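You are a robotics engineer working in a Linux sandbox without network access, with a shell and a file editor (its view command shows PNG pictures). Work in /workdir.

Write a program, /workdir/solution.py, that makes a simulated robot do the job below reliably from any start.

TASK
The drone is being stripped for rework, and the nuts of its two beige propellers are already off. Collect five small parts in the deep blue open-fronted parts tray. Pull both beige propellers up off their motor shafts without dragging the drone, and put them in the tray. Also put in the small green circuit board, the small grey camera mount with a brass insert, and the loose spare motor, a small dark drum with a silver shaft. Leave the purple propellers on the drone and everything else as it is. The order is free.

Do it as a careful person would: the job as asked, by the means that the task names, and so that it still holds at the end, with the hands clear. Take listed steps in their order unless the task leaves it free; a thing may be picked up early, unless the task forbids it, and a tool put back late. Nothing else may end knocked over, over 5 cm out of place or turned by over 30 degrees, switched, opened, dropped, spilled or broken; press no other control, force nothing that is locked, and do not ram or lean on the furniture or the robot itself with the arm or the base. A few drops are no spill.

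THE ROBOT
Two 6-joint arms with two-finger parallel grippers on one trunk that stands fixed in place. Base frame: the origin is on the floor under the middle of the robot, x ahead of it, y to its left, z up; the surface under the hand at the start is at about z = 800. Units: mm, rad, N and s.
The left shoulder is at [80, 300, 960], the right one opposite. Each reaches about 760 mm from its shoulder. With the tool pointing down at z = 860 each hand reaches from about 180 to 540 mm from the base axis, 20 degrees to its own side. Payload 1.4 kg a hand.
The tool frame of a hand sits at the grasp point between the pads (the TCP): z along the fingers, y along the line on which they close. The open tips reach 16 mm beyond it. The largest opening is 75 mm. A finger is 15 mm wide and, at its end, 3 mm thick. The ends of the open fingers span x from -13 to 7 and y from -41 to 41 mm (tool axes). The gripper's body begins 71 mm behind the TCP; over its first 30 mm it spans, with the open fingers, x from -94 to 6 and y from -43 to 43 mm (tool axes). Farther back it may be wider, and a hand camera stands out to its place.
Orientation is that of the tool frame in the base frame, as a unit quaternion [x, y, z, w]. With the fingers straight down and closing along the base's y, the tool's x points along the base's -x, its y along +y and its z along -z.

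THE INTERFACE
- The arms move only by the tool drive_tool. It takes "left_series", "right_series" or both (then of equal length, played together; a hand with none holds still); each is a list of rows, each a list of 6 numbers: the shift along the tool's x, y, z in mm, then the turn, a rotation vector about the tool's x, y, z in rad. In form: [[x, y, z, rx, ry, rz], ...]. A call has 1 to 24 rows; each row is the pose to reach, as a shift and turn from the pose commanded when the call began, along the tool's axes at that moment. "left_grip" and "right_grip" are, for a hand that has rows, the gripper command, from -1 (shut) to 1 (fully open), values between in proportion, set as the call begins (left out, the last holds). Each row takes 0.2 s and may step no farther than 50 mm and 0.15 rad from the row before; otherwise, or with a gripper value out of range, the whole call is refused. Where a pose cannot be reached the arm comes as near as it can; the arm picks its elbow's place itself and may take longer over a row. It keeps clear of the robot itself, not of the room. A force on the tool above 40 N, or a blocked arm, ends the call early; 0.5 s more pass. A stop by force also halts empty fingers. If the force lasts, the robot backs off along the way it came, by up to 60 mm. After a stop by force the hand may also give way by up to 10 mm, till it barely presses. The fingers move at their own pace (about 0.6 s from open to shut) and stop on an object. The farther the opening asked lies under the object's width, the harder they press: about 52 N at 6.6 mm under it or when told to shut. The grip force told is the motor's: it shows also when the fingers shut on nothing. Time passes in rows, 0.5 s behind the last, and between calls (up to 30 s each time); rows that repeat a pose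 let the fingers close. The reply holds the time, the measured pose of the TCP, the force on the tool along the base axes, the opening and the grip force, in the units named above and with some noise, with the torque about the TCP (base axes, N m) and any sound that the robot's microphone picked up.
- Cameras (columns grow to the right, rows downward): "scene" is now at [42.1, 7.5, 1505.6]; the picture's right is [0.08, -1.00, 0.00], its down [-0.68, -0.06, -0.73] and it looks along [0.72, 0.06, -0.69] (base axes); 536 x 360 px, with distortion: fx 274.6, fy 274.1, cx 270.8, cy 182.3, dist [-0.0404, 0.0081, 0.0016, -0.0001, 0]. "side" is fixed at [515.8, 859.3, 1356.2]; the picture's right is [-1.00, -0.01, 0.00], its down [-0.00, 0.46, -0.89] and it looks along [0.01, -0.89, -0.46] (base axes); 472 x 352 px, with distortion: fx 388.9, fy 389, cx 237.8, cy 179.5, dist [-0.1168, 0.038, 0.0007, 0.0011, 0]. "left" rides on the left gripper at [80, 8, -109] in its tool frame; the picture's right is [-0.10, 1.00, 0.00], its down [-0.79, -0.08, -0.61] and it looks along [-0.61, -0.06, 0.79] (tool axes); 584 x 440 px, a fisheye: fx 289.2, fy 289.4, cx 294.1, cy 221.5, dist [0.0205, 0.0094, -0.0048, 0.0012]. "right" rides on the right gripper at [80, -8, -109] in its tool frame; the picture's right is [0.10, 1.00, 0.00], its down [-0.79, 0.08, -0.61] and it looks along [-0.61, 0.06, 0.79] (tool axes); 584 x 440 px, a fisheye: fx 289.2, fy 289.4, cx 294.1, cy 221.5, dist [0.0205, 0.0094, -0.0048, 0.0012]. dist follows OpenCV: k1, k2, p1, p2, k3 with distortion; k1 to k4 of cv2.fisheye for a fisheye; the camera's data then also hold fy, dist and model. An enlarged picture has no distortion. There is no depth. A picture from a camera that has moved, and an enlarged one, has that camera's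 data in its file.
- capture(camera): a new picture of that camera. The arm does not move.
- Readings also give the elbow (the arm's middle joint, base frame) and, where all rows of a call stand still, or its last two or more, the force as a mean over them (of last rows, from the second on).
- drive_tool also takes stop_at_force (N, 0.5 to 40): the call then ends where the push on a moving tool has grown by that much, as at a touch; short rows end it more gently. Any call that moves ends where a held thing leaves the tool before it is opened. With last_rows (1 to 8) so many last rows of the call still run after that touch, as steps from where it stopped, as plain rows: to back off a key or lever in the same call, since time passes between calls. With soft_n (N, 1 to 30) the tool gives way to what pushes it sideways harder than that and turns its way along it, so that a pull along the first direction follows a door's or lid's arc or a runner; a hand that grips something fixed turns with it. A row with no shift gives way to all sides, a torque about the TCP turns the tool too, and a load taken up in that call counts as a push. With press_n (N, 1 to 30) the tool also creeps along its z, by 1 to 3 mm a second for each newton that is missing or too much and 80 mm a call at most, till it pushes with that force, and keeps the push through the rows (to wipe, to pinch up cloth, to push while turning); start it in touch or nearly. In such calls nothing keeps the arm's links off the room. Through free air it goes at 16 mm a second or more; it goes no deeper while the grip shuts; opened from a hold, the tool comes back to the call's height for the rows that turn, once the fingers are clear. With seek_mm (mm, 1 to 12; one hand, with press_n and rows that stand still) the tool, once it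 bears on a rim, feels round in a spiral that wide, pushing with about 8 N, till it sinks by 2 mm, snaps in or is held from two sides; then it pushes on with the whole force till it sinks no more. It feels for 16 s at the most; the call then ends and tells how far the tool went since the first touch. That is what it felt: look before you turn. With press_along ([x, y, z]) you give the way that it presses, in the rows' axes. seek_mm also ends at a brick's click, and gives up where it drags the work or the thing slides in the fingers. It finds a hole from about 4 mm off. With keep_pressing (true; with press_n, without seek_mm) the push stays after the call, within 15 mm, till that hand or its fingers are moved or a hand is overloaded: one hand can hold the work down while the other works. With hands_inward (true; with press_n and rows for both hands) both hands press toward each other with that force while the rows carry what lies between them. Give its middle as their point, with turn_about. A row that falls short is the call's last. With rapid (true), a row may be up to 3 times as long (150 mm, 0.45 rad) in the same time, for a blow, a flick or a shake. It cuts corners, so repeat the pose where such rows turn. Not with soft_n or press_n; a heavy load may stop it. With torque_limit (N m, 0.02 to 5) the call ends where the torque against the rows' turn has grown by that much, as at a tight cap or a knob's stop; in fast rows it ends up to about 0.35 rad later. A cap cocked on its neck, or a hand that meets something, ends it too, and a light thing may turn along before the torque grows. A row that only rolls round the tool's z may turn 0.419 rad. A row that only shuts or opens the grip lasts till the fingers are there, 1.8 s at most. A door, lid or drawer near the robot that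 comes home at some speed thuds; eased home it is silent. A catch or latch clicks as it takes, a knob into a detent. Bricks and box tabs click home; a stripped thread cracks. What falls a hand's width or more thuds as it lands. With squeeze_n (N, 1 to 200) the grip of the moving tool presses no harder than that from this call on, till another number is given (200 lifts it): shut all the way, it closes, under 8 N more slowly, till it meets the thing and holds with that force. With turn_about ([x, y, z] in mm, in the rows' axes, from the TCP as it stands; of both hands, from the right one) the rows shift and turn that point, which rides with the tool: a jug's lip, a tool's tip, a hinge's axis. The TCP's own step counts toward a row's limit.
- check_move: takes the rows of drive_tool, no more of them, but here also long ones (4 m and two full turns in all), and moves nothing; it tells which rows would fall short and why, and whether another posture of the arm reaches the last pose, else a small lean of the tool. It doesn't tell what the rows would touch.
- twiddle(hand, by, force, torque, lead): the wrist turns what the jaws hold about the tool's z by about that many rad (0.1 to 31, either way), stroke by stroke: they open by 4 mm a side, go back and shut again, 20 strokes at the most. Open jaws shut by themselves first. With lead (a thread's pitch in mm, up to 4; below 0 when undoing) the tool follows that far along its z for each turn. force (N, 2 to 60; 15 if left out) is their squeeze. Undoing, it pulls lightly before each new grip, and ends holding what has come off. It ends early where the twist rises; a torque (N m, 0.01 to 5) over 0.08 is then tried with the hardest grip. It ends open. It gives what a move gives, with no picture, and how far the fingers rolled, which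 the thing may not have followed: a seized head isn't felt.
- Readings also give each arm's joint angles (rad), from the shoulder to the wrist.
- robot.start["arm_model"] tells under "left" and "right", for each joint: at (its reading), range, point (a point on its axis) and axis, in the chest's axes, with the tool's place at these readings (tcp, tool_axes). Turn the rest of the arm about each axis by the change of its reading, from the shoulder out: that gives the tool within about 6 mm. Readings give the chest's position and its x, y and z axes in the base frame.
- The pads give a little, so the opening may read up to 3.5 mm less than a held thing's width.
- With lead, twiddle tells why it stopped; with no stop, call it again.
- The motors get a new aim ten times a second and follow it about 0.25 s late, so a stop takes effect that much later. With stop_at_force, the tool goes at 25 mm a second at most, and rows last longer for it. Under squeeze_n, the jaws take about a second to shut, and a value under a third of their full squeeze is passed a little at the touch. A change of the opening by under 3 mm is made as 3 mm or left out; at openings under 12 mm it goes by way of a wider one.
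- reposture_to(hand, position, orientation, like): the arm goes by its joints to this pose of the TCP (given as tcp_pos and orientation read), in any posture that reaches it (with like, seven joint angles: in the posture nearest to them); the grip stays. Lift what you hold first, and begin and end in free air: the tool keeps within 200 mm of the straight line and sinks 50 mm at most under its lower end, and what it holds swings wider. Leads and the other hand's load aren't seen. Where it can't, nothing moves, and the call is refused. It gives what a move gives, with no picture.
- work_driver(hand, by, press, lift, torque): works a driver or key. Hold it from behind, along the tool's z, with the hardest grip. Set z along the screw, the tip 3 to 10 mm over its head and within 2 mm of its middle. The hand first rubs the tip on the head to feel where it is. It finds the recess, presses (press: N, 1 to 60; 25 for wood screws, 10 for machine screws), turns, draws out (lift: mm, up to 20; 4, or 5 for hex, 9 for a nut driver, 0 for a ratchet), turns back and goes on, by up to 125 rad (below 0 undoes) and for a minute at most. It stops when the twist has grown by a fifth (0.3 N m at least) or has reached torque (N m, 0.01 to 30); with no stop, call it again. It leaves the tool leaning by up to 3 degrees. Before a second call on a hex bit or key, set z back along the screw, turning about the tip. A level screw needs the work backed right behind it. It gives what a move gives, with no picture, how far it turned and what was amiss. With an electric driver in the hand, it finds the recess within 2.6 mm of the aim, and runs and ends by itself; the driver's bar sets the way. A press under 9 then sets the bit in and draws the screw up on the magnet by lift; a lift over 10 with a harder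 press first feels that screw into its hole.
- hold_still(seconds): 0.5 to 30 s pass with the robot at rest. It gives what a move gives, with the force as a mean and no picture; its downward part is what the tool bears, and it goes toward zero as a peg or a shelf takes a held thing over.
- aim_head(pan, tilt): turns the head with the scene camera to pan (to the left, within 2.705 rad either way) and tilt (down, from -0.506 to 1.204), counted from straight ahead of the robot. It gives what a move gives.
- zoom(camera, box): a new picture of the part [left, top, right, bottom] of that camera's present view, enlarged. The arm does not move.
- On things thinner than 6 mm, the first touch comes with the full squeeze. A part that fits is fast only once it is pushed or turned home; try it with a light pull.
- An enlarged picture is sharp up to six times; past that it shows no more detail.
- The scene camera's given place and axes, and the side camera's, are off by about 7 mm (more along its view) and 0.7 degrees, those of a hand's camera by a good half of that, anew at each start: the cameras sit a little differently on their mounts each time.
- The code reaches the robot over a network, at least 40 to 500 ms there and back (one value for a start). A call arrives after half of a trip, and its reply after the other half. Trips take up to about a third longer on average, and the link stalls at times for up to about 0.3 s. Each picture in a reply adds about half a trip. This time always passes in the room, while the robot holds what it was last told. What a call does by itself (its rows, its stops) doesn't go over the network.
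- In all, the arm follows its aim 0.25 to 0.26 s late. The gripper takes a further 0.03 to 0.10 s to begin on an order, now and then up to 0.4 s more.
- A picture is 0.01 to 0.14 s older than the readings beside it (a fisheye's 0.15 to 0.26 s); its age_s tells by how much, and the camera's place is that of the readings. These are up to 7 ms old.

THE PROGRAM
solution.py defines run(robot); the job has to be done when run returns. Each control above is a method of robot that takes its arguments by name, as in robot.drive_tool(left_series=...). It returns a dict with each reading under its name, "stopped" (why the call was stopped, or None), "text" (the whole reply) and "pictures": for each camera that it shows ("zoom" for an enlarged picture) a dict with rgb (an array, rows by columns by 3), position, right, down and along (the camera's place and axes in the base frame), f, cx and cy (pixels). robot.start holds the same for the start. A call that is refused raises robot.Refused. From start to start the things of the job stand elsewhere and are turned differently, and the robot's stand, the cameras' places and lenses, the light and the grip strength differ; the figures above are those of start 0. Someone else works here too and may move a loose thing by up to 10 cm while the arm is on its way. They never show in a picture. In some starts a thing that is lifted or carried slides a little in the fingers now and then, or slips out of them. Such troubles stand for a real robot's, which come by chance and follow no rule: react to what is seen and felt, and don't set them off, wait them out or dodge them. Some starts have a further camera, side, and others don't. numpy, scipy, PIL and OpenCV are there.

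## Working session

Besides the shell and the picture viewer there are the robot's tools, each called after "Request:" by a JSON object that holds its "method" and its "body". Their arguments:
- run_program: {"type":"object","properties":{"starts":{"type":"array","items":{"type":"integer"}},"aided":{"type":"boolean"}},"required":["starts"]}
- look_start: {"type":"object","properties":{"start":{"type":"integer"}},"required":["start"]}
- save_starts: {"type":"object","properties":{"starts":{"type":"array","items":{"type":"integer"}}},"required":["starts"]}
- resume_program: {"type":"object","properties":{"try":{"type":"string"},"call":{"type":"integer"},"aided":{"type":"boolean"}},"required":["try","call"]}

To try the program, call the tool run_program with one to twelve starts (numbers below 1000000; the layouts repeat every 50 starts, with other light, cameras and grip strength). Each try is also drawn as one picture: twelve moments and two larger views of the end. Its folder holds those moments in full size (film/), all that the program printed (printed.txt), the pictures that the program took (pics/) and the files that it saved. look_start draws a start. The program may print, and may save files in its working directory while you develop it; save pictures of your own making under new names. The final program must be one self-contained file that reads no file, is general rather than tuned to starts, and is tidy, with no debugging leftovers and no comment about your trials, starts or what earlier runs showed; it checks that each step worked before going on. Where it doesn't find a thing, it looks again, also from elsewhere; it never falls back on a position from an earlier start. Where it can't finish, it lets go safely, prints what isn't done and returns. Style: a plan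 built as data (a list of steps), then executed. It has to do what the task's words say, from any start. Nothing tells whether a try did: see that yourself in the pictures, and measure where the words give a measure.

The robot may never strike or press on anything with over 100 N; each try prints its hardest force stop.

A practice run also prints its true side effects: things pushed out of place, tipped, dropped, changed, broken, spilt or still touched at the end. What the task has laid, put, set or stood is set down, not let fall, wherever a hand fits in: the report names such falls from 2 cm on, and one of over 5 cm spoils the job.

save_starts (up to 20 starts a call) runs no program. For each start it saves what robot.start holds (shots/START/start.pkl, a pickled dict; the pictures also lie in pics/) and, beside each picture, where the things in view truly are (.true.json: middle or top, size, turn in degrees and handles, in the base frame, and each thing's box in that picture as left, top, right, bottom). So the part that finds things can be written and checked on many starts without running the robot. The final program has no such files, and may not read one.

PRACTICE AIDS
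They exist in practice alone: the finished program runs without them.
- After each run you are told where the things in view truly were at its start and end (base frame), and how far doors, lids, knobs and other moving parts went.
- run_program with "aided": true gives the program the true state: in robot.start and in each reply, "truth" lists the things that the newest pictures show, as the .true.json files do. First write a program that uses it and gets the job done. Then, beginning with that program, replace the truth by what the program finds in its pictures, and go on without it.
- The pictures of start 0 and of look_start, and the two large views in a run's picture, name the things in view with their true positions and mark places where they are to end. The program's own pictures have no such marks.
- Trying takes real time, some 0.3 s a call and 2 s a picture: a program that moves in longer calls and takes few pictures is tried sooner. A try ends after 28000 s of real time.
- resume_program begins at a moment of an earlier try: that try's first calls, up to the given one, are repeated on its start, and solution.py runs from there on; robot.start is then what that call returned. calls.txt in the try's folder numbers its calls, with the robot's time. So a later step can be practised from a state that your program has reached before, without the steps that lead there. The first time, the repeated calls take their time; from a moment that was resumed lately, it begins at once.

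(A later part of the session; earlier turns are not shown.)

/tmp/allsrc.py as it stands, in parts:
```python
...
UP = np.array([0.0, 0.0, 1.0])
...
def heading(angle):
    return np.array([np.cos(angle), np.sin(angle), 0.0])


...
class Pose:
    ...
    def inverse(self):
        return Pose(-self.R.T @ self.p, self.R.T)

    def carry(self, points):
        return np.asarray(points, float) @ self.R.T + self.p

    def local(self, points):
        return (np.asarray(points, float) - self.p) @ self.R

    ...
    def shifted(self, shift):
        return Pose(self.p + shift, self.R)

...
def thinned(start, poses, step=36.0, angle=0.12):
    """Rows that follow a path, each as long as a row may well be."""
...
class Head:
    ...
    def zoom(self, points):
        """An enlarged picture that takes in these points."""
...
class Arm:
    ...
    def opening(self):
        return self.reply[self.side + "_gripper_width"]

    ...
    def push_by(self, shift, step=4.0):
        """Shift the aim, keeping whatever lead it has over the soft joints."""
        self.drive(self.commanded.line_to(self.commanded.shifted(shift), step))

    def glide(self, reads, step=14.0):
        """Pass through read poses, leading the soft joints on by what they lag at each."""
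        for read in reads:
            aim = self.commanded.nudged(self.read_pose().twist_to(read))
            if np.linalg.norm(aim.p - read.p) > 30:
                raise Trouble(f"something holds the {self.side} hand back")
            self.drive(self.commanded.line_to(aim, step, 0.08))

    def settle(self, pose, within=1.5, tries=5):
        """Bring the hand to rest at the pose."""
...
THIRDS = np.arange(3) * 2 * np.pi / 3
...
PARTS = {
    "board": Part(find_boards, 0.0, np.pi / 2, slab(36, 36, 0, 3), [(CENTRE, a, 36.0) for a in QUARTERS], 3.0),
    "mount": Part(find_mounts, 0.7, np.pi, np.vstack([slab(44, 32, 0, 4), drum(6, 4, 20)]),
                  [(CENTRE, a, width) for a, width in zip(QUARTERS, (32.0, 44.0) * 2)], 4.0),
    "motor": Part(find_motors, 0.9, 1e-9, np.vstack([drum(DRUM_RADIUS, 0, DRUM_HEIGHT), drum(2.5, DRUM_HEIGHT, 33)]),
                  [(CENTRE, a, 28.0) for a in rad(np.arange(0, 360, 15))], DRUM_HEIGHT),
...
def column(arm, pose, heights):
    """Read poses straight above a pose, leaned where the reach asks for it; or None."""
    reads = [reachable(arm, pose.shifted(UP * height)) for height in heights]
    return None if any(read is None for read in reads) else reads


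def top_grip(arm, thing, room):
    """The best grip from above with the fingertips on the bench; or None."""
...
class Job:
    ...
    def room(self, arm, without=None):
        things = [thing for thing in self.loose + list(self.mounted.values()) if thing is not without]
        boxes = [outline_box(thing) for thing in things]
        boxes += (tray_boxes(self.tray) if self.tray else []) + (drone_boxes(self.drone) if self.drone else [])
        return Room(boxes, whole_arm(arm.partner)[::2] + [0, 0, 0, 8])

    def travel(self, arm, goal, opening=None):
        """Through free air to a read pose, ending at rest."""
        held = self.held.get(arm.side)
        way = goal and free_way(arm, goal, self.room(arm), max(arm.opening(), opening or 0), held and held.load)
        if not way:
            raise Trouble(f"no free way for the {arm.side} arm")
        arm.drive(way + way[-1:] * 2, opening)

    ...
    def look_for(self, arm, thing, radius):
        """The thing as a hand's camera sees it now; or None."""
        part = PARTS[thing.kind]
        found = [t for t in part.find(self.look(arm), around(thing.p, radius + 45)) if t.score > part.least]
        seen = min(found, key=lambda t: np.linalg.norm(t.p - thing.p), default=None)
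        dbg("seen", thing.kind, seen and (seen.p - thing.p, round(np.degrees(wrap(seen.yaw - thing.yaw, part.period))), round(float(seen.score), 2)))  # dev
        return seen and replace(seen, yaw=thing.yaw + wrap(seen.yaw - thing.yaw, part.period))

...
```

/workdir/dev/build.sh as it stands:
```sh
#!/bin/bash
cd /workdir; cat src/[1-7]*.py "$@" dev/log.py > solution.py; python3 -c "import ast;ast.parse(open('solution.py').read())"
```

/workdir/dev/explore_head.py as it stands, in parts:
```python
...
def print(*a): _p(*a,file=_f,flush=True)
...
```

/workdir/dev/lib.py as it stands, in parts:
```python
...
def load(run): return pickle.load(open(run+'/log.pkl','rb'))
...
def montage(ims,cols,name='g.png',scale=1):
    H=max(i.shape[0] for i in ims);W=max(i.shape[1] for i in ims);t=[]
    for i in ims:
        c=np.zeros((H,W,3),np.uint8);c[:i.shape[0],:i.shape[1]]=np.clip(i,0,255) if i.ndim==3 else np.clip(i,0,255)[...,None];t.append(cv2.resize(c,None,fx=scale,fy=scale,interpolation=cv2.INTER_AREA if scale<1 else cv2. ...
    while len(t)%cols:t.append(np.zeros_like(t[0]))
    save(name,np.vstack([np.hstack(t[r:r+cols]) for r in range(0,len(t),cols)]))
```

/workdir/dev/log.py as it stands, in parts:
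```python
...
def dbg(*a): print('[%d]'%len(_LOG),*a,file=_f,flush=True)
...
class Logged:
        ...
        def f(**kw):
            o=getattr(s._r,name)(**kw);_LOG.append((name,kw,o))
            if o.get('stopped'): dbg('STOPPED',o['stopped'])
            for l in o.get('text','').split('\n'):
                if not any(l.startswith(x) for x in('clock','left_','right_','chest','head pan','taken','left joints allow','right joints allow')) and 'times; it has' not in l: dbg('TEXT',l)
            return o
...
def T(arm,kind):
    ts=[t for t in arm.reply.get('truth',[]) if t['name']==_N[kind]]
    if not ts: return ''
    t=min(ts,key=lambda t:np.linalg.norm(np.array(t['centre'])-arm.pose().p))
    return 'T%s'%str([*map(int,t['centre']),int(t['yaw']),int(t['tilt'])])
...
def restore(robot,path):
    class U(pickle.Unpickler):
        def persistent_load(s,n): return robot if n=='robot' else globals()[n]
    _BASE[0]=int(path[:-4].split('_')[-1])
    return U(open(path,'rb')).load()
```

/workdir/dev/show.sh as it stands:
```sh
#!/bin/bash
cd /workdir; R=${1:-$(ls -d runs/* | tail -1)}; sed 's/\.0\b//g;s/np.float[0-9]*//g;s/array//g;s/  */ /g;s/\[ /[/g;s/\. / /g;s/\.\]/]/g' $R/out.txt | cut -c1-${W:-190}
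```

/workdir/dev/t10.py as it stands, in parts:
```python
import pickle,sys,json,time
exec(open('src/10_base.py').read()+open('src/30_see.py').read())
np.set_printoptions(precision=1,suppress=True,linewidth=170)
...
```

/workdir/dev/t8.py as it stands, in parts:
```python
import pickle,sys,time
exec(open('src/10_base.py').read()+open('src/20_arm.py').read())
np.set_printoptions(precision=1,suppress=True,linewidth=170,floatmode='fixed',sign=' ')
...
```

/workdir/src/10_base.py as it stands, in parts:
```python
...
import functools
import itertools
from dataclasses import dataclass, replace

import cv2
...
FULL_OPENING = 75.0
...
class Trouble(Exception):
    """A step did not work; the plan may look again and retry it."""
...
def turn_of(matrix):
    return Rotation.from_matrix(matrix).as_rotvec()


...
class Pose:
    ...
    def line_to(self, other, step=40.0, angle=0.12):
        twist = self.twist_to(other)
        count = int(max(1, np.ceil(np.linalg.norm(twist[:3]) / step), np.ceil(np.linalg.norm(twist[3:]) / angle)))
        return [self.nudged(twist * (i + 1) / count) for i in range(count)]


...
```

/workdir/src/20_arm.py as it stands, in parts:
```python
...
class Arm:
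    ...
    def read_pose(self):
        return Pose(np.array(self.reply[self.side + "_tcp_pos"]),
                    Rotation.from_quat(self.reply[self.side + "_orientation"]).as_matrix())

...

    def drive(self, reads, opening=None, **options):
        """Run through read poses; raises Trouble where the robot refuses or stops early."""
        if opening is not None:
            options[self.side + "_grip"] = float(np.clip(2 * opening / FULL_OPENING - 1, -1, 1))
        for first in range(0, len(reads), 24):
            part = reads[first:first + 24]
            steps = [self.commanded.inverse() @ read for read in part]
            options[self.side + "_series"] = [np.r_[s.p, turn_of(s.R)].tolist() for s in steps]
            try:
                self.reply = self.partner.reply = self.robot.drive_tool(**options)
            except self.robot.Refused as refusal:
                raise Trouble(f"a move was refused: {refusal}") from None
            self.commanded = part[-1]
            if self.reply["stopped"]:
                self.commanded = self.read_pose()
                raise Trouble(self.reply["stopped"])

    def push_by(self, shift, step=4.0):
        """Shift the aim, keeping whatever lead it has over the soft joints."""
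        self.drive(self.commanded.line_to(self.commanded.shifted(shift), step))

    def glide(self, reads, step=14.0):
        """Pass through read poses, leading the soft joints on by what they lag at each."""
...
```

```bash
cd /workdir && ls runs | tail -12; ls runs/016_start2; ls shots | head -40; cat dev/lib.py dev/layouts.py; cat shots/2/pics/000_scene.true.json | head -c 3000
```

```text
012_start25
012_start26
012_start7
013_start0
013_start2
014_start2
015_start2
016_start2
016_start26
017_start2
018_start2
019_start2
calls.txt
ck_186.pkl
film
film.png
log.pkl
out.txt
pics
printed.txt
solution.py
0
1
10
11
12
13
14
15
16
17
18
19
2
20
21
22
23
24
25
26
27
28
3
4
5
6
7
8
9
import glob,pickle,sys,json,time
_src=''.join(open(f).read() for f in sorted(glob.glob('/workdir/src/[1-8]*.py')))
exec(compile(_src,'allsrc','exec'))
open('/tmp/allsrc.py','w').write(_src)
np.set_printoptions(precision=1,suppress=True,linewidth=190)
def load(run): return pickle.load(open(run+'/log.pkl','rb'))
def save(name,rgb): cv2.imwrite('/workdir/view/'+name,np.clip(rgb,0,255).astype(np.uint8)[...,::-1])
def truths(i):
    th={}
    for f in glob.glob(f'/workdir/shots/{i}/pics/000_*.true.json'):
        for t in json.load(open(f))['things']: th[(t['name'],tuple(t['centre']))]=t
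    return [th[k] for k in sorted(th)]
class FakeRobot:
    def __init__(s,i): s.start=pickle.load(open(f'/workdir/shots/{i}/start.pkl','rb'))
def survey_of(run):
    d=pickle.load(open(run+'/survey.pkl','rb'));v=View.__new__(View);v.__dict__=d;v.pose=Pose(*d['pose']);return v
def montage(ims,cols,name='g.png',scale=1):
    H=max(i.shape[0] for i in ims);W=max(i.shape[1] for i in ims);t=[]
    for i in ims:
        c=np.zeros((H,W,3),np.uint8);c[:i.shape[0],:i.shape[1]]=np.clip(i,0,255) if i.ndim==3 else np.clip(i,0,255)[...,None];t.append(cv2.resize(c,None,fx=scale,fy=scale,interpolation=cv2.INTER_AREA if scale<1 else cv2.INTER_CUBIC))
    while len(t)%cols:t.append(np.zeros_like(t[0]))
    save(name,np.vstack([np.hstack(t[r:r+cols]) for r in range(0,len(t),cols)]))
def layout(i):
    T=truths(i);g=lambda n:[t for t in T if t['name']==n]
    P=sorted([t for t in g('propeller') ],key=lambda t:t['centre'][0])
    b=[t for t in P if t['size'][:2]==[102.0,114.0]][0]['centre'];d=np.array([b[0]-696,b[1]+124,0])
    bn=g('parts bin')[0];th=lambda t,k:Thing(k,np.array(t['centre']),rad(t['yaw']))
    tray=Thing('tray',np.array([*bn['centre'][:2],800]),rad(bn['yaw']-90))
    parts={k:[th(t,k) for t in g(n) if t['centre'][2]!=806] for k,n in(('board','circuit board'),('mount','printed camera mount'),('motor','spare motor'))}
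    return dict(d=d,A=Thing('propeller',np.array([703,70,842.])+d,rad(4)),B=Thing('propeller',np.array([698,-111,842.])+d,rad(33)),tray=tray,**{k:v[0] for k,v in parts.items() if v})
{"time_s": 0.0, "things": [{"name": "propeller", "centre": [666.0, 68.0, 842.0], "size": [114.0, 104.0, 7.0], "yaw": -90.0, "tilt": 0, "foot_top_z": [838.0, 845.0], "box": [310, 156, 341, 179]}, {"name": "parts bin", "centre": [402.0, 288.0, 862.0], "size": [150.0, 235.0, 125.0], "yaw": -180.0, "tilt": 0, "foot_top_z": [800.0, 925.0], "handles": [[401.0, 402.0, 865.0]], "box": [187, 159, 282, 240]}, {"name": "propeller", "centre": [646.0, -124.0, 842.0], "size": [102.0, 114.0, 7.0], "yaw": -90.0, "tilt": 0, "foot_top_z": [838.0, 845.0], "box": [366, 170, 398, 195]}, {"name": "spare motor", "centre": [427.0, 141.0, 802.0], "size": [26.0, 26.0, 3.0], "yaw": -48.0, "tilt": 0, "foot_top_z": [800.0, 803.0]}, {"name": "circuit board", "centre": [497.0, 70.0, 801.0], "size": [36.0, 36.0, 3.0], "yaw": 24.0, "tilt": 0, "foot_top_z": [800.0, 803.0], "box": [306, 205, 318, 214]}, {"name": "printed camera mount", "centre": [367.0, 83.0, 807.0], "size": [44.0, 32.0, 14.0], "yaw": 110.0, "tilt": 0, "foot_top_z": [800.0, 814.0], "box": [288, 236, 303, 247]}, {"name": "spare motor's bell", "centre": [427.0, 141.0, 811.0], "moves": "turns", "axis": [0.0, 0.0, 1.0], "pivot": [427.0, 141.0, 804.0], "now": -0.0, "shut_open": [0.0, 360.0], "box": [280, 213, 289, 223]}, {"name": "brass insert", "centre": [367.0, 83.0, 817.0], "moves": "slides", "axis": [0.0, 0.0, -1.0], "now": 0.0, "shut_open": [0.0, 5.0]}, {"name": "circuit board", "centre": [600.0, 390.0, 806.0], "size": [36.0, 36.0, 3.0], "yaw": -82.0, "tilt": 0, "foot_top_z": [805.0, 808.0]}, {"name": "solder reel", "centre": [695.0, 270.0, 843.0], "moves": "turns",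 "axis": [0.0, -1.0, 0.0], "pivot": [695.0, 270.0, 843.0], "now": -0.0, "shut_open": [0.0, 360.0], "box": [271, 138, 285, 154]}, {"name": "solder dispenser", "centre": [686.0, 270.0, 829.0], "size": [60.0, 87.0, 48.0], "yaw": -90.0, "tilt": 0, "foot_top_z": [805.0, 853.0], "box": [267, 144, 287, 161]}, {"name": "front left motor", "centre": [648.0, -111.0, 831.0], "handles": [[648.0, -111.0, 830.0]], "moves": "turns", "axis": [0.0, 0.0, 1.0], "pivot": [648.0, -111.0, 824.0], "now": 0.0, "shut_open": [0.0, 360.0], "box": [372, 182, 382, 192]}, {"name": "battery pack", "centre": [610.0, 550.0, 824.0], "size": [76.0, 38.0, 39.0], "yaw": -90.0, "tilt": 0, "foot_top_z": [805.0, 844.0], "box": [193, 139, 215, 153]}, {"name": "front right motor", "centre": [653.0, 70.0, 831.0], "handles": [[653.0, 70.0, 830.0]], "moves": "turns", "axis": [0.0, 0.0, 1.0], "pivot": [653.0, 70.0, 824.0], "now": 0.0, "shut_open": [0.0, 360.0], "box": [321, 166, 329, 175]}, {"name": "battery checker", "centre": [750.0, 390.0, 817.0], "size": [88.0, 52.0, 24.0], "yaw": -86.0, "tilt": 0, "foot_top_z": [805.0, 829.0], "box": [248, 130, 267, 143]}, {"name": "black wire of the red pack", "centre": [613.0, 625.0, 817.0], "corners": [[605.0, 584.0, 833.0], [606.0, 668.0, 809.0], [606.0, 668.0, 809.0], [605.0, 584.0, 833.0]], "top_z": 833.0}]}
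```

View /workdir/start0/pics/000_side.png

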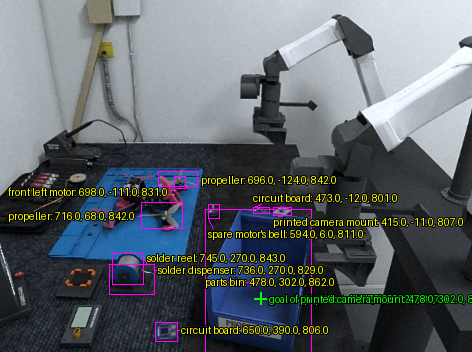

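View /workdir/start0/pics/000_scene.png

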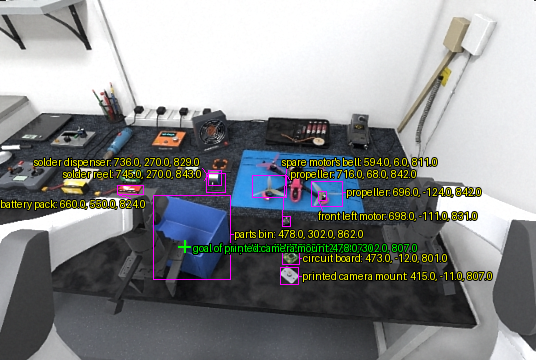

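```bash
cd /workdir && dev/show.sh runs/019_start2 | head -60; cat runs/019_start2/printed.txt | tail; diff <(cat src/[1-7]*.py dev/r2.py dev/log.py) runs/019_start2/solution.py
```

```text
[0] TRY 50 25 hub in tool [49.9 -4 16 ] [0 0 -1]
[3] fix left [2.3 2.1 -1 0.4 -0.5 0.1] 215
[3] seen propeller (([-0.9, -0.2, 0 ]), 0, 0.87)
[6] down [49.2 -3.3 15.5] T[420, -26, 804, -67, 0]
[7] shut 0.3 [1.1 -0 0.4] T[413, -18, 847, -55, 75]
[8] up 0.3 T[412, -17, 857, -53, 73]
[9] wait 0.3 T[415, -22, 886, -55, 75]
[14] fix left [-0.7 -1.1 -1 -0 -0.2 -0.2] 205
[14] seen propeller (([6.7, -11.6, 0 ]), 23, 0.89)
[14] TRY 42 10 hub in tool [40.4 4 21.6] [-0 -0.1 -1 ]
[16] fix left [-1.2 0.3 0.6 0.2 0.2 -0.1] 142
[16] seen propeller (([-0.6, -0.1, 0 ]), 0, 0.86)
[22] down [40 8.6 21.1] T[431, -36, 804, -44, 0]
[23] STOPPED stopped in row 3 (left hand): the held thing left the tool; the commanded pose is now the measured one
[23] TEXT stopped in row 3 (left hand): the held thing left the tool; the commanded pose is now the measured one
[23] Traceback (most recent call last):
 File "solution.py", line 1447, in run
 try: _run(Logged(robot))
 ~~~~^^^^^^^^^^^^^^^
 File "solution.py", line 1413, in run
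 width = arm.grip(0, squeeze, 10)
 File "solution.py", line 482, in grip
 self.drive([self.commanded] * rows, opening, squeeze_n=float(squeeze))
 ~~~~~~~~~~^^^^^^^^^^^^^^^^^^^^^^^^^^^^^^^^^^^^^^^^^^^^^^^^^^^^^^^^^^^^
 File "solution.py", line 458, in drive
 raise Trouble(self.reply["stopped"])
<run_path>.Trouble: stopped in row 3 (left hand): the held thing left the tool; the commanded pose is now the measured one

    try: _run(Logged(robot))
         ~~~~^^^^^^^^^^^^^^^
  File "solution.py", line 1413, in run
    width = arm.grip(0, squeeze, 10)
  File "solution.py", line 482, in grip
    self.drive([self.commanded] * rows, opening, squeeze_n=float(squeeze))
    ~~~~~~~~~~^^^^^^^^^^^^^^^^^^^^^^^^^^^^^^^^^^^^^^^^^^^^^^^^^^^^^^^^^^^^
  File "solution.py", line 458, in drive
    raise Trouble(self.reply["stopped"])
<run_path>.Trouble: stopped in row 3 (left hand): the held thing left the tool; the commanded pose is now the measured one
```

```bash
cd /workdir && cat > dev/r2.py <<'EOF'


def run(robot):
    job = restore(robot, "/workdir/runs/016_start2/ck_186.pkl")
    arm, thing = job.left, job.loose[0]
    def quiet(f, *a):
        try: return f(*a)
        except Trouble as t: dbg("trouble", t)
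    for r, half, squeeze in ((50, 4, 4), (50, -4, 4), (42, 3, 4), (57, -3, 4), (34, 0, 4), (50, 0, 2), (46, 3, 6), (46, -3, 2)):
        PARTS["propeller"].grips = [(r * heading(a) + half * heading(a + np.pi / 2), a, 13.0) for a in THIRDS]
        grip = top_grip(arm, thing, job.room(arm, thing))
        hold = thing.pose.inverse() @ grip.pose
        dbg("TRY", r, squeeze, "hub in tool", grip.pose.local(thing.p), grip.pose.R[:, 2])
        job.travel(arm, column(arm, grip.pose, [45])[0], 32)
        thing = job.look_for(arm, thing, 30) or thing
        pose = thing.pose @ hold
        arm.glide(column(arm, pose, [24]))
        arm.settle(pose.shifted(12 * UP), 1.5, 3)
        arm.push_by(-20 * UP)
        dbg("down", arm.pose().local(thing.p), T(arm, "propeller"))
        quiet(arm.grip, 0, squeeze, 10)
        dbg("shut", arm.opening(), arm.reply["left_grasp_force"], arm.reply["clock"], pose.inverse().carry(arm.pose().p), T(arm, "propeller"))
        quiet(arm.glide, column(arm, pose, [25]))
        dbg("up", arm.opening(), T(arm, "propeller"))
        c = arm.commanded
        quiet(arm.drive, thinned(c, [c.shifted([0, 0, 60]), c.shifted([-80, 0, 60]), c.shifted([-80, -80, 60]), c.shifted([0, 0, 60]), c.shifted([0, 0, 20])]))
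        dbg("wait", arm.opening(), T(arm, "propeller"))
        quiet(arm.glide, column(arm, pose, [10, 0]))
        quiet(arm.grip, 22)
        arm.glide(column(arm, pose, [60]))
        thing = job.look_for(arm, thing, 30) or thing
        job.loose = [thing]
EOF
dev/build.sh dev/r2.py
```

```text
(no output)
```

Request:
{"method": "resume_program", "body": {"try": "016_start2", "call": 186, "aided": true}}

```text
start 2: the program crashed; ended at 387 s after 39 calls; force stops 0; side effects: prop fl was dropped, not set down; propeller was let fall 7 cm into its place; picture: runs/020_start2/film.png
truly, at the start (base frame, mm): propeller middle [666.0, 68.0, 842.0], turned -90.0 degrees; parts bin middle [402.0, 288.0, 862.0], turned -180.0 degrees; propeller middle [646.0, -124.0, 842.0], turned -90.0 degrees; spare motor middle [427.0, 141.0, 802.0], turned -48.0 degrees; circuit board middle [497.0, 70.0, 801.0], turned 24.0 degrees; printed camera mount middle [367.0, 83.0, 807.0], turned 110.0 degrees; spare motor's bell middle [427.0, 141.0, 811.0], turned to -0.0 degrees (shut 0.0, open 360.0); brass insert middle [367.0, 83.0, 817.0], slid to 0.0 (shut 0.0, open 5.0); circuit board middle [600.0, 390.0, 806.0], turned -82.0 degrees; solder reel middle [695.0, 270.0, 843.0], turned to -0.0 degrees (shut 0.0, open 360.0); solder dispenser middle [686.0, 270.0, 829.0], turned -90.0 degrees; front left motor middle [648.0, -111.0, 831.0], turned to 0.0 degrees (shut 0.0, open 360.0); battery pack middle [610.0, 550.0, 824.0], turned -90.0 degrees; front right motor middle [653.0, 70.0, 831.0], turned to 0.0 degrees (shut 0.0, open 360.0); battery checker middle [750.0, 390.0, 817.0], turned -86.0 degrees; black wire of the red pack middle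 [613.0, 625.0, 817.0]
truly, at the end (base frame, mm): propeller middle [667.0, 69.0, 842.0], turned -85.0 degrees; parts bin middle [402.0, 288.0, 862.0], turned -180.0 degrees; propeller middle [328.0, 3.0, 804.0], turned 8.0 degrees; circuit board middle [400.0, 313.0, 805.0], turned -89.0 degrees; printed camera mount middle [401.0, 272.0, 811.0], turned 2.0 degrees; front left motor middle [646.0, -111.0, 831.0], turned to 9.8 degrees (shut 0.0, open 360.0); front right motor middle [654.0, 70.0, 831.0], turned to 6.1 degrees (shut 0.0, open 360.0); racing drone middle [718.0, -23.0, 853.0], turned 116.0 degrees; front battery strap middle [741.0, -24.0, 865.0], turned to -0.0 degrees (shut -12.0, open 35.0); silicone work mat middle [748.0, -25.0, 808.0], turned -90.0 degrees; rear battery strap middle [766.0, -19.0, 865.0], turned to -0.0 degrees (shut -12.0, open 35.0); propeller nut middle [782.0, -116.0, 849.0], turned -91.0 degrees; propeller middle [775.0, -108.0, 842.0], turned -91.0 degrees; rear left motor middle [782.0, -116.0, 831.0], turned to 0.0 degrees (shut 0.0, open 360.0)
truly, parts that move: spare motor's bell turns from 0 (shut) to 360 (open) degrees: -0 at the start, -0 to 0.7 on the way, 0.7 at the end; brass insert slides from 0 (shut) to 5 (open) mm: 0 at the start, 0 to 0 on the way, 0 at the end; solder reel turns from 0 (shut) to 360 (open) degrees: -0 at the start, -0 to -0 on the way, -0 at the end; front left motor turns from 0 (shut) to 360 (open) degrees: 0 at the start, 0 to 9.8 on the way, 9.8 at the end; front right motor turns from 0 (shut) to 360 (open) degrees: 0 at the start, 0 to 6.1 on the way, 6.1 at the end; front battery strap turns from -12 (shut) to 35 (open) degrees: -0 at the start, -0 to -0 on the way, -0 at the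 end; rear battery strap turns from -12 (shut) to 35 (open) degrees: -0 at the start, -0 to -0 on the way, -0 at the end; rear right motor turns from 0 (shut) to 360 (open) degrees: -0 at the start, -0 to -0 on the way, -0 at the end
Traceback (most recent call last):
  File "solution.py", line 1448, in run
    try: _run(Logged(robot))
         ~~~~^^^^^^^^^^^^^^^
  File "solution.py", line 1425, in run
    arm.glide(column(arm, pose, [60]))
    ~~~~~~~~~^^^^^^^^^^^^^^^^^^^^^^^^^
  File "solution.py", line 469, in glide
    raise Trouble(f"something holds the {self.side} hand back")
<run_path>.Trouble: something holds the left hand back
```

```bash
cd /workdir && dev/show.sh | grep -v "fix left\|seen prop"
```

```text
[0] TRY 50 4 hub in tool [49.9 -4 16 ] [0 0 -1]
[6] down [49.3 -4.1 15.4] T[420, -26, 804, -67, 0]
[7] shut 0.8 13.2 324.1 [0.8 -0 0.3] T[417, -13, 846, -54, 73]
[8] up 0.8 T[415, -12, 856, -52, 71]
[9] wait 0.3 T[411, -25, 861, -93, 69]
[14] TRY 50 4 hub in tool [49.7 4 16 ] [0 0 -1]
[22] down [48.9 0.6 14.7] T[444, -34, 804, -32, 0]
[23] shut 0.6 18.8 357.9 [0.8 1.6 1.4] T[441, -21, 825, 11, 74]
[24] up 0.6 T[438, -17, 830, 12, 75]
[25] wait 0.6 T[436, -20, 858, 11, 74]
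[30] TRY 42 4 hub in tool [41.9 -3 16 ] [0 0 -1]
[35] down [41.6 -4.7 14.4] T[434, -3, 804, -8, 0]
[36] shut 1.7 4.2 381.7 [-1.2 2.5 -1.7] T[430, -2, 828, 32, 71]
[37] up 1.7 T[428, 7, 829, 33, 72]
[38] TEXT left hand out of reach, approached as far as the arm can: row 6 (row 6: joint 4 at its end (1 is at the shoulder); short by 13 mm and 0 rad)
[38] wait 1.7 T[372, -45, 902, 32, 70]
[38] trouble something holds the left hand back
[39] Traceback (most recent call last):
 File "solution.py", line 1448, in run
 try: _run(Logged(robot))
 ~~~~^^^^^^^^^^^^^^^
 File "solution.py", line 1425, in run
 arm.glide(column(arm, pose, [60]))
 ~~~~~~~~~^^^^^^^^^^^^^^^^^^^^^^^^^
 File "solution.py", line 469, in glide
 raise Trouble(f"something holds the {self.side} hand back")
<run_path>.Trouble: something holds the left hand back
```

```bash
cd /workdir && cat > dev/r2.py <<'EOF'


def run(robot):
    job = restore(robot, "/workdir/runs/016_start2/ck_186.pkl")
    arm, thing = job.left, job.loose[0]
    def quiet(f, *a):
        try: return f(*a)
        except Trouble as t: dbg("trouble", t)
    for r, half, squeeze in ((6, 0, 15), (7.5, 0, 15), (6, 3, 15), (6, -3, 15), (9, 0, 15), (4.5, 2, 15), (7, 1, 30), (7, -2, 8)):
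        PARTS["propeller"].grips = [((r + 1.5) * heading(a) + half * heading(a + np.pi / 2), a, 26.0) for a in THIRDS]
        grip = top_grip(arm, thing, job.room(arm, thing))
        hold = thing.pose.inverse() @ grip.pose
        dbg("TRY", r, half, squeeze, "hub in tool", grip.pose.local(thing.p), grip.pose.R[:, 2])
        job.travel(arm, column(arm, grip.pose, [45])[0], 54)
        thing = job.look_for(arm, thing, 30) or thing
        pose = thing.pose @ hold
        arm.glide(column(arm, pose, [24]))
        arm.settle(pose.shifted(12 * UP), 1.2, 4)
        arm.push_by(-20 * UP)
        dbg("down", arm.pose().local(thing.p), T(arm, "propeller"))
        if r != 6 or half == 0: robot.zoom(camera="left", box=[200, 150, 400, 300])
        quiet(arm.grip, 0, squeeze, 8)
        dbg("shut", arm.opening(), arm.reply["left_grasp_force"], arm.reply["clock"], pose.inverse().carry(arm.pose().p), T(arm, "propeller"))
        quiet(arm.glide, column(arm, pose, [25]))
        dbg("up", arm.opening(), T(arm, "propeller"))
        c = arm.commanded
        quiet(arm.drive, thinned(c, [c.shifted([0, 0, 40]), c.shifted([60, 0, 40]), c.shifted([60, -60, 40]), c.shifted([0, 0, 40]), c.shifted([0, 0, 20])]))
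        dbg("wait", arm.opening(), T(arm, "propeller"))
        if r != 6 or half == 0: robot.zoom(camera="left", box=[200, 150, 400, 300])
        quiet(arm.glide, column(arm, pose, [10, 0]))
        quiet(arm.grip, 26)
        quiet(arm.glide, column(arm, pose, [30, 60]))
        thing = job.look_for(arm, thing, 30) or thing
        job.loose = [thing]
EOF
dev/build.sh dev/r2.py
```

```text
(no output)
```

Request:
{"method": "resume_program", "body": {"try": "016_start2", "call": 186, "aided": true}}

```text
start 2: the program crashed; ended at 342 s after 20 calls; force stops 0; side effects: propeller was let fall 5 cm into its place; picture: runs/021_start2/film.png
truly, at the start (base frame, mm): propeller middle [666.0, 68.0, 842.0], turned -90.0 degrees; parts bin middle [402.0, 288.0, 862.0], turned -180.0 degrees; propeller middle [646.0, -124.0, 842.0], turned -90.0 degrees; spare motor middle [427.0, 141.0, 802.0], turned -48.0 degrees; circuit board middle [497.0, 70.0, 801.0], turned 24.0 degrees; printed camera mount middle [367.0, 83.0, 807.0], turned 110.0 degrees; spare motor's bell middle [427.0, 141.0, 811.0], turned to -0.0 degrees (shut 0.0, open 360.0); brass insert middle [367.0, 83.0, 817.0], slid to 0.0 (shut 0.0, open 5.0); circuit board middle [600.0, 390.0, 806.0], turned -82.0 degrees; solder reel middle [695.0, 270.0, 843.0], turned to -0.0 degrees (shut 0.0, open 360.0); solder dispenser middle [686.0, 270.0, 829.0], turned -90.0 degrees; front left motor middle [648.0, -111.0, 831.0], turned to 0.0 degrees (shut 0.0, open 360.0); battery pack middle [610.0, 550.0, 824.0], turned -90.0 degrees; front right motor middle [653.0, 70.0, 831.0], turned to 0.0 degrees (shut 0.0, open 360.0); battery checker middle [750.0, 390.0, 817.0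], turned -86.0 degrees; black wire of the red pack middle [613.0, 625.0, 817.0]
truly, at the end (base frame, mm): propeller middle [667.0, 69.0, 842.0], turned -85.0 degrees; parts bin middle [402.0, 288.0, 862.0], turned -180.0 degrees; propeller middle [442.0, -25.0, 804.0], turned -67.0 degrees; front right motor middle [654.0, 70.0, 831.0], turned to 6.1 degrees (shut 0.0, open 360.0); front left motor middle [646.0, -111.0, 831.0], turned to 9.8 degrees (shut 0.0, open 360.0); racing drone middle [718.0, -23.0, 853.0], turned 116.0 degrees; front battery strap middle [741.0, -24.0, 865.0], turned to -0.0 degrees (shut -12.0, open 35.0); silicone work mat middle [748.0, -25.0, 808.0], turned -90.0 degrees; rear battery strap middle [766.0, -19.0, 865.0], turned to -0.0 degrees (shut -12.0, open 35.0); rear right motor middle [790.0, 64.0, 831.0], turned to -0.0 degrees (shut 0.0, open 360.0); propeller middle [798.0, 71.0, 842.0], turned -91.0 degrees; propeller nut middle [790.0, 64.0, 849.0], turned -91.0 degrees; rear left motor middle [782.0, -116.0, 831.0], turned to 0.0 degrees (shut 0.0, open 360.0); propeller middle [775.0, -108.0, 842.0], turned -91.0 degrees; propeller nut middle [782.0, -116.0, 849.0], turned -91.0 degrees; solder dispenser middle [686.0, 270.0, 829.0], turned -90.0 degrees
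truly, parts that move: spare motor's bell turns from 0 (shut) to 360 (open) degrees: -0 at the start, -0 to 0.7 on the way, 0.7 at the end; brass insert slides from 0 (shut) to 5 (open) mm: 0 at the start, 0 to 0 on the way, 0 at the end; solder reel turns from 0 (shut) to 360 (open) degrees: -0 at the start, -0 to -0 on the way, -0 at the end; front left motor turns from 0 (shut) to 360 (open) degrees: 0 at the start, 0 to 9.8 on the way, 9.8 at the end; front right motor turns from 0 (shut) to 360 (open) degrees: 0 at the start, 0 to 6.1 on the way, 6.1 at the end; front battery strap turns from -12 (shut) to 35 (open) degrees: -0 at the start, -0 to -0 on the way, -0 at the end; rear battery strap turns from -12 (shut) to 35 (open) degrees: -0 at the start, -0 to -0 on the way, -0 at the end; rear right motor turns from 0 (shut) to 360 (open) degrees: -0 at the start, -0 to -0 on the way, -0 at the end
Traceback (most recent call last):
  File "solution.py", line 1450, in run
    try: _run(Logged(robot))
         ~~~~^^^^^^^^^^^^^^^
  File "solution.py", line 1413, in run
    arm.settle(pose.shifted(12 * UP), 1.2, 4)
    ~~~~~~~~~~^^^^^^^^^^^^^^^^^^^^^^^^^^^^^^^
  File "solution.py", line 479, in settle
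    self.glide([target], 6.0)
    ~~~~~~~~~~^^^^^^^^^^^^^^^
  File "solution.py", line 469, in glide
    raise Trouble(f"something holds the {self.side} hand back")
<run_path>.Trouble: something holds the left hand back
```

```bash
cd /workdir && dev/show.sh | grep -v "fix left\|seen prop"; ls runs/021_start2/pics | grep zoom | grep png
```

```text
[0] TRY 6 0 15 hub in tool [7.4 0 16 ] [0 0 -1]
[7] down [7.1 0.7 14.8] T[420, -26, 804, -67, 0]
[9] shut 11.2 21.2 326.4 [0.9 -0.2 1.3] T[420, -26, 804, -67, 0]
[10] up 11.2 T[417, -24, 813, -67, 2]
[11] TEXT left hand out of reach, approached as far as the arm can: row 2 (row 2: joint 4 at its end (1 is at the shoulder); short by 5 mm and 0 rad)
[11] wait 11.2 T[451, -33, 869, -67, 1]
[12] trouble something holds the left hand back
[16] TRY 7.5 0 15 hub in tool [8.9 -0 16 ] [0 0 -1]
[17] TEXT left hand out of reach, approached as far as the arm can: row 1 (row 1: joint 4 at its end (1 is at the shoulder); short by 10 mm and 0 rad)
[20] Traceback (most recent call last):
 File "solution.py", line 1450, in run
 try: _run(Logged(robot))
 ~~~~^^^^^^^^^^^^^^^
 File "solution.py", line 1413, in run
 arm.settle(pose.shifted(12 * UP), 1.2, 4)
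 ~~~~~~~~~~^^^^^^^^^^^^^^^^^^^^^^^^^^^^^^^
 File "solution.py", line 479, in settle
 self.glide([target], 6)
 ~~~~~~~~~~^^^^^^^^^^^^^^^
 File "solution.py", line 469, in glide
 raise Trouble(f"something holds the {self.side} hand back")
<run_path>.Trouble: something holds the left hand back

220_zoom.png
228_zoom.png
233_zoom.png
```

```bash
cd /workdir && python3 - <<'EOF'
exec(open('dev/lib.py').read())
st,log=load('runs/021_start2')
for i in (9,10,11,12):
    n,kw,o=log[i]
    print(i,n,{k:(np.array(v).round(1) if 'series' in k else v) for k,v in kw.items()})
    print({k:v for k,v in o.items() if k not in('truth','pictures','text') and not k.startswith('right')})
    if i==10: print(o.get('text'))
EOF
```

```text
9 drive_tool {'left_series': array([[ -0.5,   1. , -13.1,  -0. ,  -0. ,   0. ],
       [ -1.1,   2. , -26.2,  -0. ,  -0. ,   0. ]])}
{'stopped': None, 'clock': 327.6, 'left_tcp_pos': [418.4, 0.6, 825.1], 'left_orientation': [-0.458, 0.888, 0.039, -0.017], 'left_force': [2.3, -1.8, -1.1], 'left_torque': [-0.05, 0.03, 0.02], 'left_gripper_width': 11.2, 'left_grasp_force': 21.4, 'left_joint angles': [0.604, 0.97, 0.0, 1.018, 1.239, 1.578, 1.557], 'left_elbow': [255.8, 165.0, 1109.1], "left joints allow a turn about the tool's z of": [1.047, -0.349], 'chest position': [0.2, -0.1, 959.9], 'chest axes': [[1.0, 0.0, 0.0], [0.0, 1.0, 0.0], [0.0, 0.0, 1.0]], 'head pan, tilt': [0.12, 0.949]}
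10 drive_tool {'left_series': array([[ -0.3,   2.6, -33.2,   0. ,   0. ,   0. ],
       [-19.7, -24. , -41.8,   0. ,   0. ,   0. ],
       [-19. , -57.2, -44.3,   0. ,   0. ,   0. ],
       [  8.1, -76.5, -46.1,   0. ,   0. ,   0. ],
       [  7.8, -45.6, -43.7,   0. ,   0. ,   0. ],
       [  2. , -10.8, -41. ,   0. ,   0. ,   0. ],
       [ -0.2,   1.5, -19.9,   0. ,   0. ,   0. ]])}
{'stopped': None, 'clock': 328.9, 'left_tcp_pos': [444.5, -2.5, 869.0], 'left_orientation': [-0.459, 0.888, 0.036, -0.016], 'left_force': [-3.8, 1.6, 0.1], 'left_torque': [-0.01, 0.03, 0.1], 'left_gripper_width': 11.2, 'left_grasp_force': 21.2, 'left_joint angles': [0.579, 1.122, 0.0, 0.553, 1.545, 1.58, 1.534], 'left_elbow': [275.8, 159.0, 1073.9], 'left hand out of reach, approached as far as the arm can': 'row 2 (row 2: joint 4 at its end (1 is at the shoulder); short by 5.0 mm and 0.0 rad)', "left joints allow a turn about the tool's z of": [0.0, -0.524], 'chest position': [0.2, -0.1, 959.9], 'chest axes': [[1.0, 0.0, 0.0], [0.0, 1.0, 0.0], [0.0, 0.0, 1.0]], 'head pan, tilt': [0.12, 0.949]}
clock: 328.9
left_tcp_pos: [444.5, -2.5, 869.0]
left_orientation: [-0.459, 0.888, 0.036, -0.016]
left_force: [-3.8, 1.6, 0.1]
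left_torque: [-0.01, 0.03, 0.1]
left_gripper_width: 11.2
left_grasp_force: 21.2
left_joint angles: [0.579, 1.122, 0.0, 0.553, 1.545, 1.58, 1.534]
left_elbow: [275.8, 159.0, 1073.9]
left hand out of reach, approached as far as the arm can: row 2 (row 2: joint 4 at its end (1 is at the shoulder); short by 5.0 mm and 0.0 rad)
right_tcp_pos: [408.6, -258.2, 1294.7]
right_orientation: [-0.082, 0.729, 0.095, 0.673]
right_force: [0.4, 0.9, -0.7]
right_torque: [0.01, -0.01, 0.03]
right_gripper_width: 12.6
right_grasp_force: 0.1
right_joint angles: [0.0, -0.398, 0.0, 1.555, 0.492, 1.318, 0.007]
right_elbow: [-22.9, -299.9, 1203.1]
left joints allow a turn about the tool's z of: [0.0, -0.524]
chest position: [0.2, -0.1, 959.9]
chest axes: [[1.0, 0.0, 0.0], [0.0, 1.0, 0.0], [0.0, 0.0, 1.0]]
head pan, tilt: [0.12, 0.949]
11 zoom {'camera': 'left', 'box': [200, 150, 400, 300]}
{'stopped': None, '2.74 times; it has an f, cx and cy of its own': ''}
12 drive_tool {'squeeze_n': 200.0, 'left_grip': -0.30666666666666664, 'left_series': array([[0., 0., 0., 0., 0., 0.],
       [0., 0., 0., 0., 0., 0.],
       [0., 0., 0., 0., 0., 0.],
       [0., 0., 0., 0., 0., 0.],
       [0., 0., 0., 0., 0., 0.]])}
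{'stopped': None, 'clock': 331.4, 'left_tcp_pos': [445.8, -1.4, 862.0], 'left_orientation': [-0.46, 0.887, 0.04, -0.019], 'left_force': [4.9, -3.8, 0.9], 'left_mean force': [3.74, -3.25, 0.33], 'left_torque': [0.07, 0.08, 0.03], 'left_gripper_width': 26.3, 'left_grasp_force': 0.1, 'left_joint angles': [0.576, 1.145, 0.0, 0.538, 1.548, 1.578, 1.534], 'left_elbow': [278.0, 158.0, 1069.0], "left joints allow a turn about the tool's z of": [0.0, -0.524], 'chest position': [0.2, -0.1, 959.9], 'chest axes': [[1.0, 0.0, 0.0], [0.0, 1.0, 0.0], [0.0, 0.0, 1.0]], 'head pan, tilt': [0.12, 0.949]}
```

```bash
cd /workdir && python3 - <<'EOF'
exec(open('dev/lib.py').read())
ims=[cv2.imread(f'runs/021_start2/pics/{n}_zoom.png')[...,::-1] for n in (220,228)] if False else None
import glob
print(sorted(glob.glob('runs/021_start2/pics/*zoom*')))
ims=[cv2.imread(f)[...,::-1] for f in sorted(glob.glob('runs/021_start2/pics/*zoom.png'))]
montage(ims,3,scale=0.7)
EOF
```

```text
['runs/021_start2/pics/220_zoom.json', 'runs/021_start2/pics/220_zoom.png', 'runs/021_start2/pics/228_zoom.json', 'runs/021_start2/pics/228_zoom.png', 'runs/021_start2/pics/233_zoom.json', 'runs/021_start2/pics/233_zoom.png']
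```

View /workdir/view/g.png

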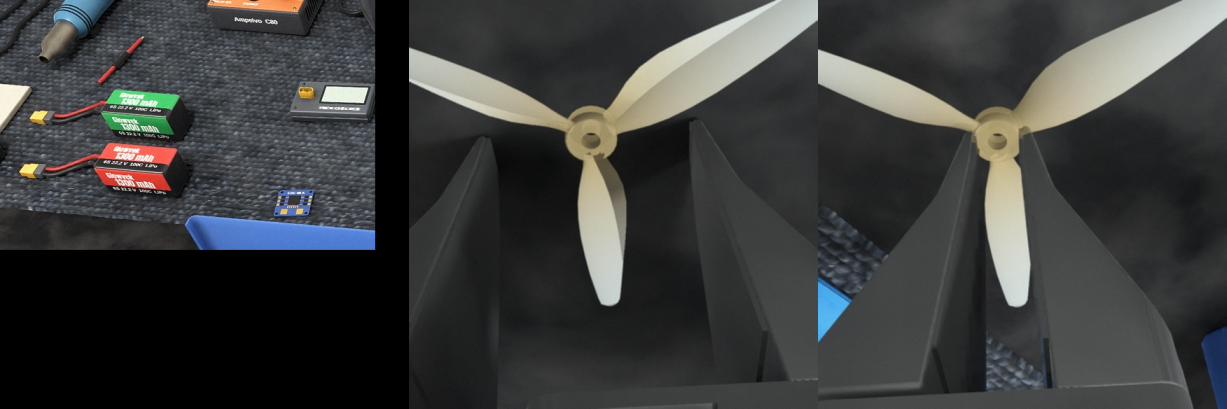

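```bash
cd /workdir && python3 - <<'EOF'
import re
p='src/20_arm.py';s=open(p).read()
old=s[s.index("    def drive(self"):s.index("    def push_by")]
new='''    def drive(self, reads, opening=None, **options):
        """Run through read poses, skipping any that are out of reach; raises Trouble at a refusal or a stop."""
        if opening is not None:
            options[self.side + "_grip"] = float(np.clip(2 * opening / FULL_OPENING - 1, -1, 1))
        while reads:
            steps = [self.commanded.inverse() @ read for read in reads[:24]]
            options[self.side + "_series"] = [np.r_[s.p, turn_of(s.R)].tolist() for s in steps]
            try:
                self.reply = self.partner.reply = self.robot.drive_tool(**options)
            except self.robot.Refused as refusal:
                raise Trouble(f"a move was refused: {refusal}") from None
            short = re.search(r"out of reach[^\\n]*?row (\\d+)", self.reply["text"])
            done = int(short[1]) if short else len(steps)
            self.commanded = self.read_pose() if short or self.reply["stopped"] else reads[done - 1]
            if self.reply["stopped"]:
                raise Trouble(self.reply["stopped"])
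            reads = reads[done:]
            if short and reads:
                reads = self.commanded.line_to(reads[0]) + reads[1:]

'''
s=s.replace(old,new);open(p,'w').write(s)
p='src/10_base.py';s=open(p).read();s=s.replace("import itertools\n","import itertools\nimport re\n");open(p,'w').write(s)
p='dev/r2.py';s=open(p).read()
s=s.replace("c.shifted([0, 0, 40]), c.shifted([60, 0, 40]), c.shifted([60, -60, 40]), c.shifted([0, 0, 40]), c.shifted([0, 0, 20])","c.shifted([0, 0, 20]), c.shifted([-40, 30, 20]), c.shifted([0, 60, 20]), c.shifted([0, 0, 20]), c.shifted([0, 0, 10])")
s=s.replace("((6, 0, 15), (7.5, 0, 15), (6, 3, 15), (6, -3, 15), (9, 0, 15), (4.5, 2, 15), (7, 1, 30), (7, -2, 8))","((7.5, 0, 15), (5, 3, 15), (5, -3, 15), (3, 2, 15), (3, -2, 15), (5, 1, 30), (5, -2, 7), (9, 0, 15))")
s=re.sub(r"        if r != 6.*\n","",s)
open(p,'w').write(s)
EOF
dev/build.sh dev/r2.py
```

```text
(no output)
```

Request:
{"method": "resume_program", "body": {"try": "016_start2", "call": 186, "aided": true}}

```text
start 2: the program ran to its end; ended at 524 s after 126 calls; force stops 0; side effects: none; picture: runs/022_start2/film.png
truly, at the start (base frame, mm): propeller middle [666.0, 68.0, 842.0], turned -90.0 degrees; parts bin middle [402.0, 288.0, 862.0], turned -180.0 degrees; propeller middle [646.0, -124.0, 842.0], turned -90.0 degrees; spare motor middle [427.0, 141.0, 802.0], turned -48.0 degrees; circuit board middle [497.0, 70.0, 801.0], turned 24.0 degrees; printed camera mount middle [367.0, 83.0, 807.0], turned 110.0 degrees; spare motor's bell middle [427.0, 141.0, 811.0], turned to -0.0 degrees (shut 0.0, open 360.0); brass insert middle [367.0, 83.0, 817.0], slid to 0.0 (shut 0.0, open 5.0); circuit board middle [600.0, 390.0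, 806.0], turned -82.0 degrees; solder reel middle [695.0, 270.0, 843.0], turned to -0.0 degrees (shut 0.0, open 360.0); solder dispenser middle [686.0, 270.0, 829.0], turned -90.0 degrees; front left motor middle [648.0, -111.0, 831.0], turned to 0.0 degrees (shut 0.0, open 360.0); battery pack middle [610.0, 550.0, 824.0], turned -90.0 degrees; front right motor middle [653.0, 70.0, 831.0], turned to 0.0 degrees (shut 0.0, open 360.0); battery checker middle [750.0, 390.0, 817.0], turned -86.0 degrees; black wire of the red pack middle [613.0, 625.0, 817.0]
truly, at the end (base frame, mm): propeller middle [667.0, 69.0, 842.0], turned -85.0 degrees; parts bin middle [402.0, 288.0, 862.0], turned -180.0 degrees; propeller middle [431.0, -27.0, 804.0], turned -53.0 degrees; front right motor middle [654.0, 70.0, 831.0], turned to 6.1 degrees (shut 0.0, open 360.0); front left motor middle [646.0, -111.0, 831.0], turned to 9.8 degrees (shut 0.0, open 360.0); racing drone middle [718.0, -23.0, 853.0], turned 116.0 degrees; front battery strap middle [741.0, -24.0, 865.0], turned to -0.0 degrees (shut -12.0, open 35.0); rear battery strap middle [766.0, -19.0, 865.0], turned to -0.0 degrees (shut -12.0, open 35.0); silicone work mat middle [748.0, -25.0, 808.0], turned -90.0 degrees; propeller nut middle [790.0, 64.0, 849.0], turned -91.0 degrees; propeller middle [798.0, 71.0, 842.0], turned -91.0 degrees; rear right motor middle [790.0, 64.0, 831.0], turned to -0.0 degrees (shut 0.0, open 360.0); propeller nut middle [782.0, -116.0, 849.0], turned -91.0 degrees; propeller middle [775.0, -108.0, 842.0], turned -91.0 degrees; rear left motor middle [782.0, -116.0, 831.0], turned to 0.0 degrees (shut 0.0, open 360.0); solder reel middle [695.0, 270.0, 843.0], turned to -0.0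 degrees (shut 0.0, open 360.0)
truly, parts that move: spare motor's bell turns from 0 (shut) to 360 (open) degrees: -0 at the start, -0 to 0.7 on the way, 0.7 at the end; brass insert slides from 0 (shut) to 5 (open) mm: 0 at the start, 0 to 0 on the way, 0 at the end; solder reel turns from 0 (shut) to 360 (open) degrees: -0 at the start, -0 to -0 on the way, -0 at the end; front left motor turns from 0 (shut) to 360 (open) degrees: 0 at the start, 0 to 9.8 on the way, 9.8 at the end; front right motor turns from 0 (shut) to 360 (open) degrees: 0 at the start, 0 to 6.1 on the way, 6.1 at the end; front battery strap turns from -12 (shut) to 35 (open) degrees: -0 at the start, -0 to -0 on the way, -0 at the end; rear battery strap turns from -12 (shut) to 35 (open) degrees: -0 at the start, -0 to -0 on the way, -0 at the end; rear right motor turns from 0 (shut) to 360 (open) degrees: -0 at the start, -0 to -0 on the way, -0 at the end
```

```bash
cd /workdir && dev/show.sh | grep -v "fix left\|seen prop"
```

```text
[0] TRY 7.5 0 15 hub in tool [8.9 -0 16 ] [0 0 -1]
[9] down [9.7 1.8 16.2] T[420, -26, 804, -67, 0]
[10] shut 11.2 23.5 328.2 [0.4 -1.1 0 ] T[421, -27, 804, -67, 0]
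[11] up 11.2 T[417, -24, 818, -67, 2]
[12] wait 11.2 T[421, -22, 839, -67, 1]
[18] TRY 5 3 15 hub in tool [6.4 -3 16 ] [0 0 -1]
[24] down [5 -2.9 15.3] T[419, -24, 804, -67, 0]
[25] shut 11.2 23.8 354.3 [1.3 1.4 1 ] T[416, -22, 804, -65, 0]
[26] up 11.2 T[415, -21, 815, -65, 1]
[27] wait 11.2 T[418, -18, 832, -65, 0]
[33] TRY 5 -3 15 hub in tool [6.4 3 16 ] [0 0 -1]
[39] down [6.2 4.2 15.8] T[418, -23, 804, -65, 0]
[40] shut 11.2 24.2 380.2 [1.2 -1.3 0.5] T[422, -25, 804, -63, 0]
[41] up 11.2 T[418, -22, 810, -64, 2]
[42] wait 11.2 T[419, -22, 828, -64, 1]
[48] TRY 3 2 15 hub in tool [4.4 -2 16 ] [0 0 -1]
[53] down [3.7 0.9 15.2] T[422, -24, 804, -64, 0]
[54] shut 11.2 16.4 405.6 [0.9 -2.9 0.8] T[422, -26, 804, -63, 0]
[55] up 11.2 T[415, -21, 809, -63, 2]
[56] wait 11.2 T[414, -22, 830, -63, 1]
[62] TRY 3 -2 15 hub in tool [4.4 2 16 ] [0 0 -1]
[67] down [4.8 3.7 15 ] T[421, -26, 804, -63, 0]
[68] shut 11.2 20.5 430.5 [0.4 -2.7 1.2] T[424, -29, 804, -62, 0]
[69] up 11.2 T[419, -25, 810, -62, 2]
[70] wait 11.2 T[419, -25, 827, -62, 1]
[76] TRY 5 1 30 hub in tool [6.4 -1 16 ] [0 0 -1]
[84] down [6.6 0.4 15 ] T[421, -28, 804, -62, 0]
[85] shut 11.2 27.3 458 [-0.2 0.6 1.1] T[420, -27, 804, -61, 0]
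[86] up 11.2 T[421, -26, 818, -61, 1]
[87] wait 11.2 T[424, -23, 832, -61, 1]
[93] TRY 5 -2 7 hub in tool [6.4 2 16 ] [0 0 -1]
[100] down [5.8 5.2 14.8] T[420, -25, 804, -59, 0]
[101] shut 11.8 6.7 485.2 [0.9 -2.2 1.3] T[422, -29, 804, -62, 1]
[102] up 11.8 T[417, -25, 808, -62, 2]
[103] wait 11.5 T[422, -21, 826, -56, 4]
[109] TRY 9 0 15 hub in tool [10.4 0 16 ] [0 0 -1]
[117] down [10.5 1.7 15 ] T[428, -27, 804, -56, 0]
[118] shut 9.5 22.7 513.2 [0.1 0.2 1 ] T[428, -27, 806, -55, 6]
[119] up 9.5 T[427, -26, 818, -55, 5]
[120] wait 9.5 T[431, -26, 835, -55, 6]
```

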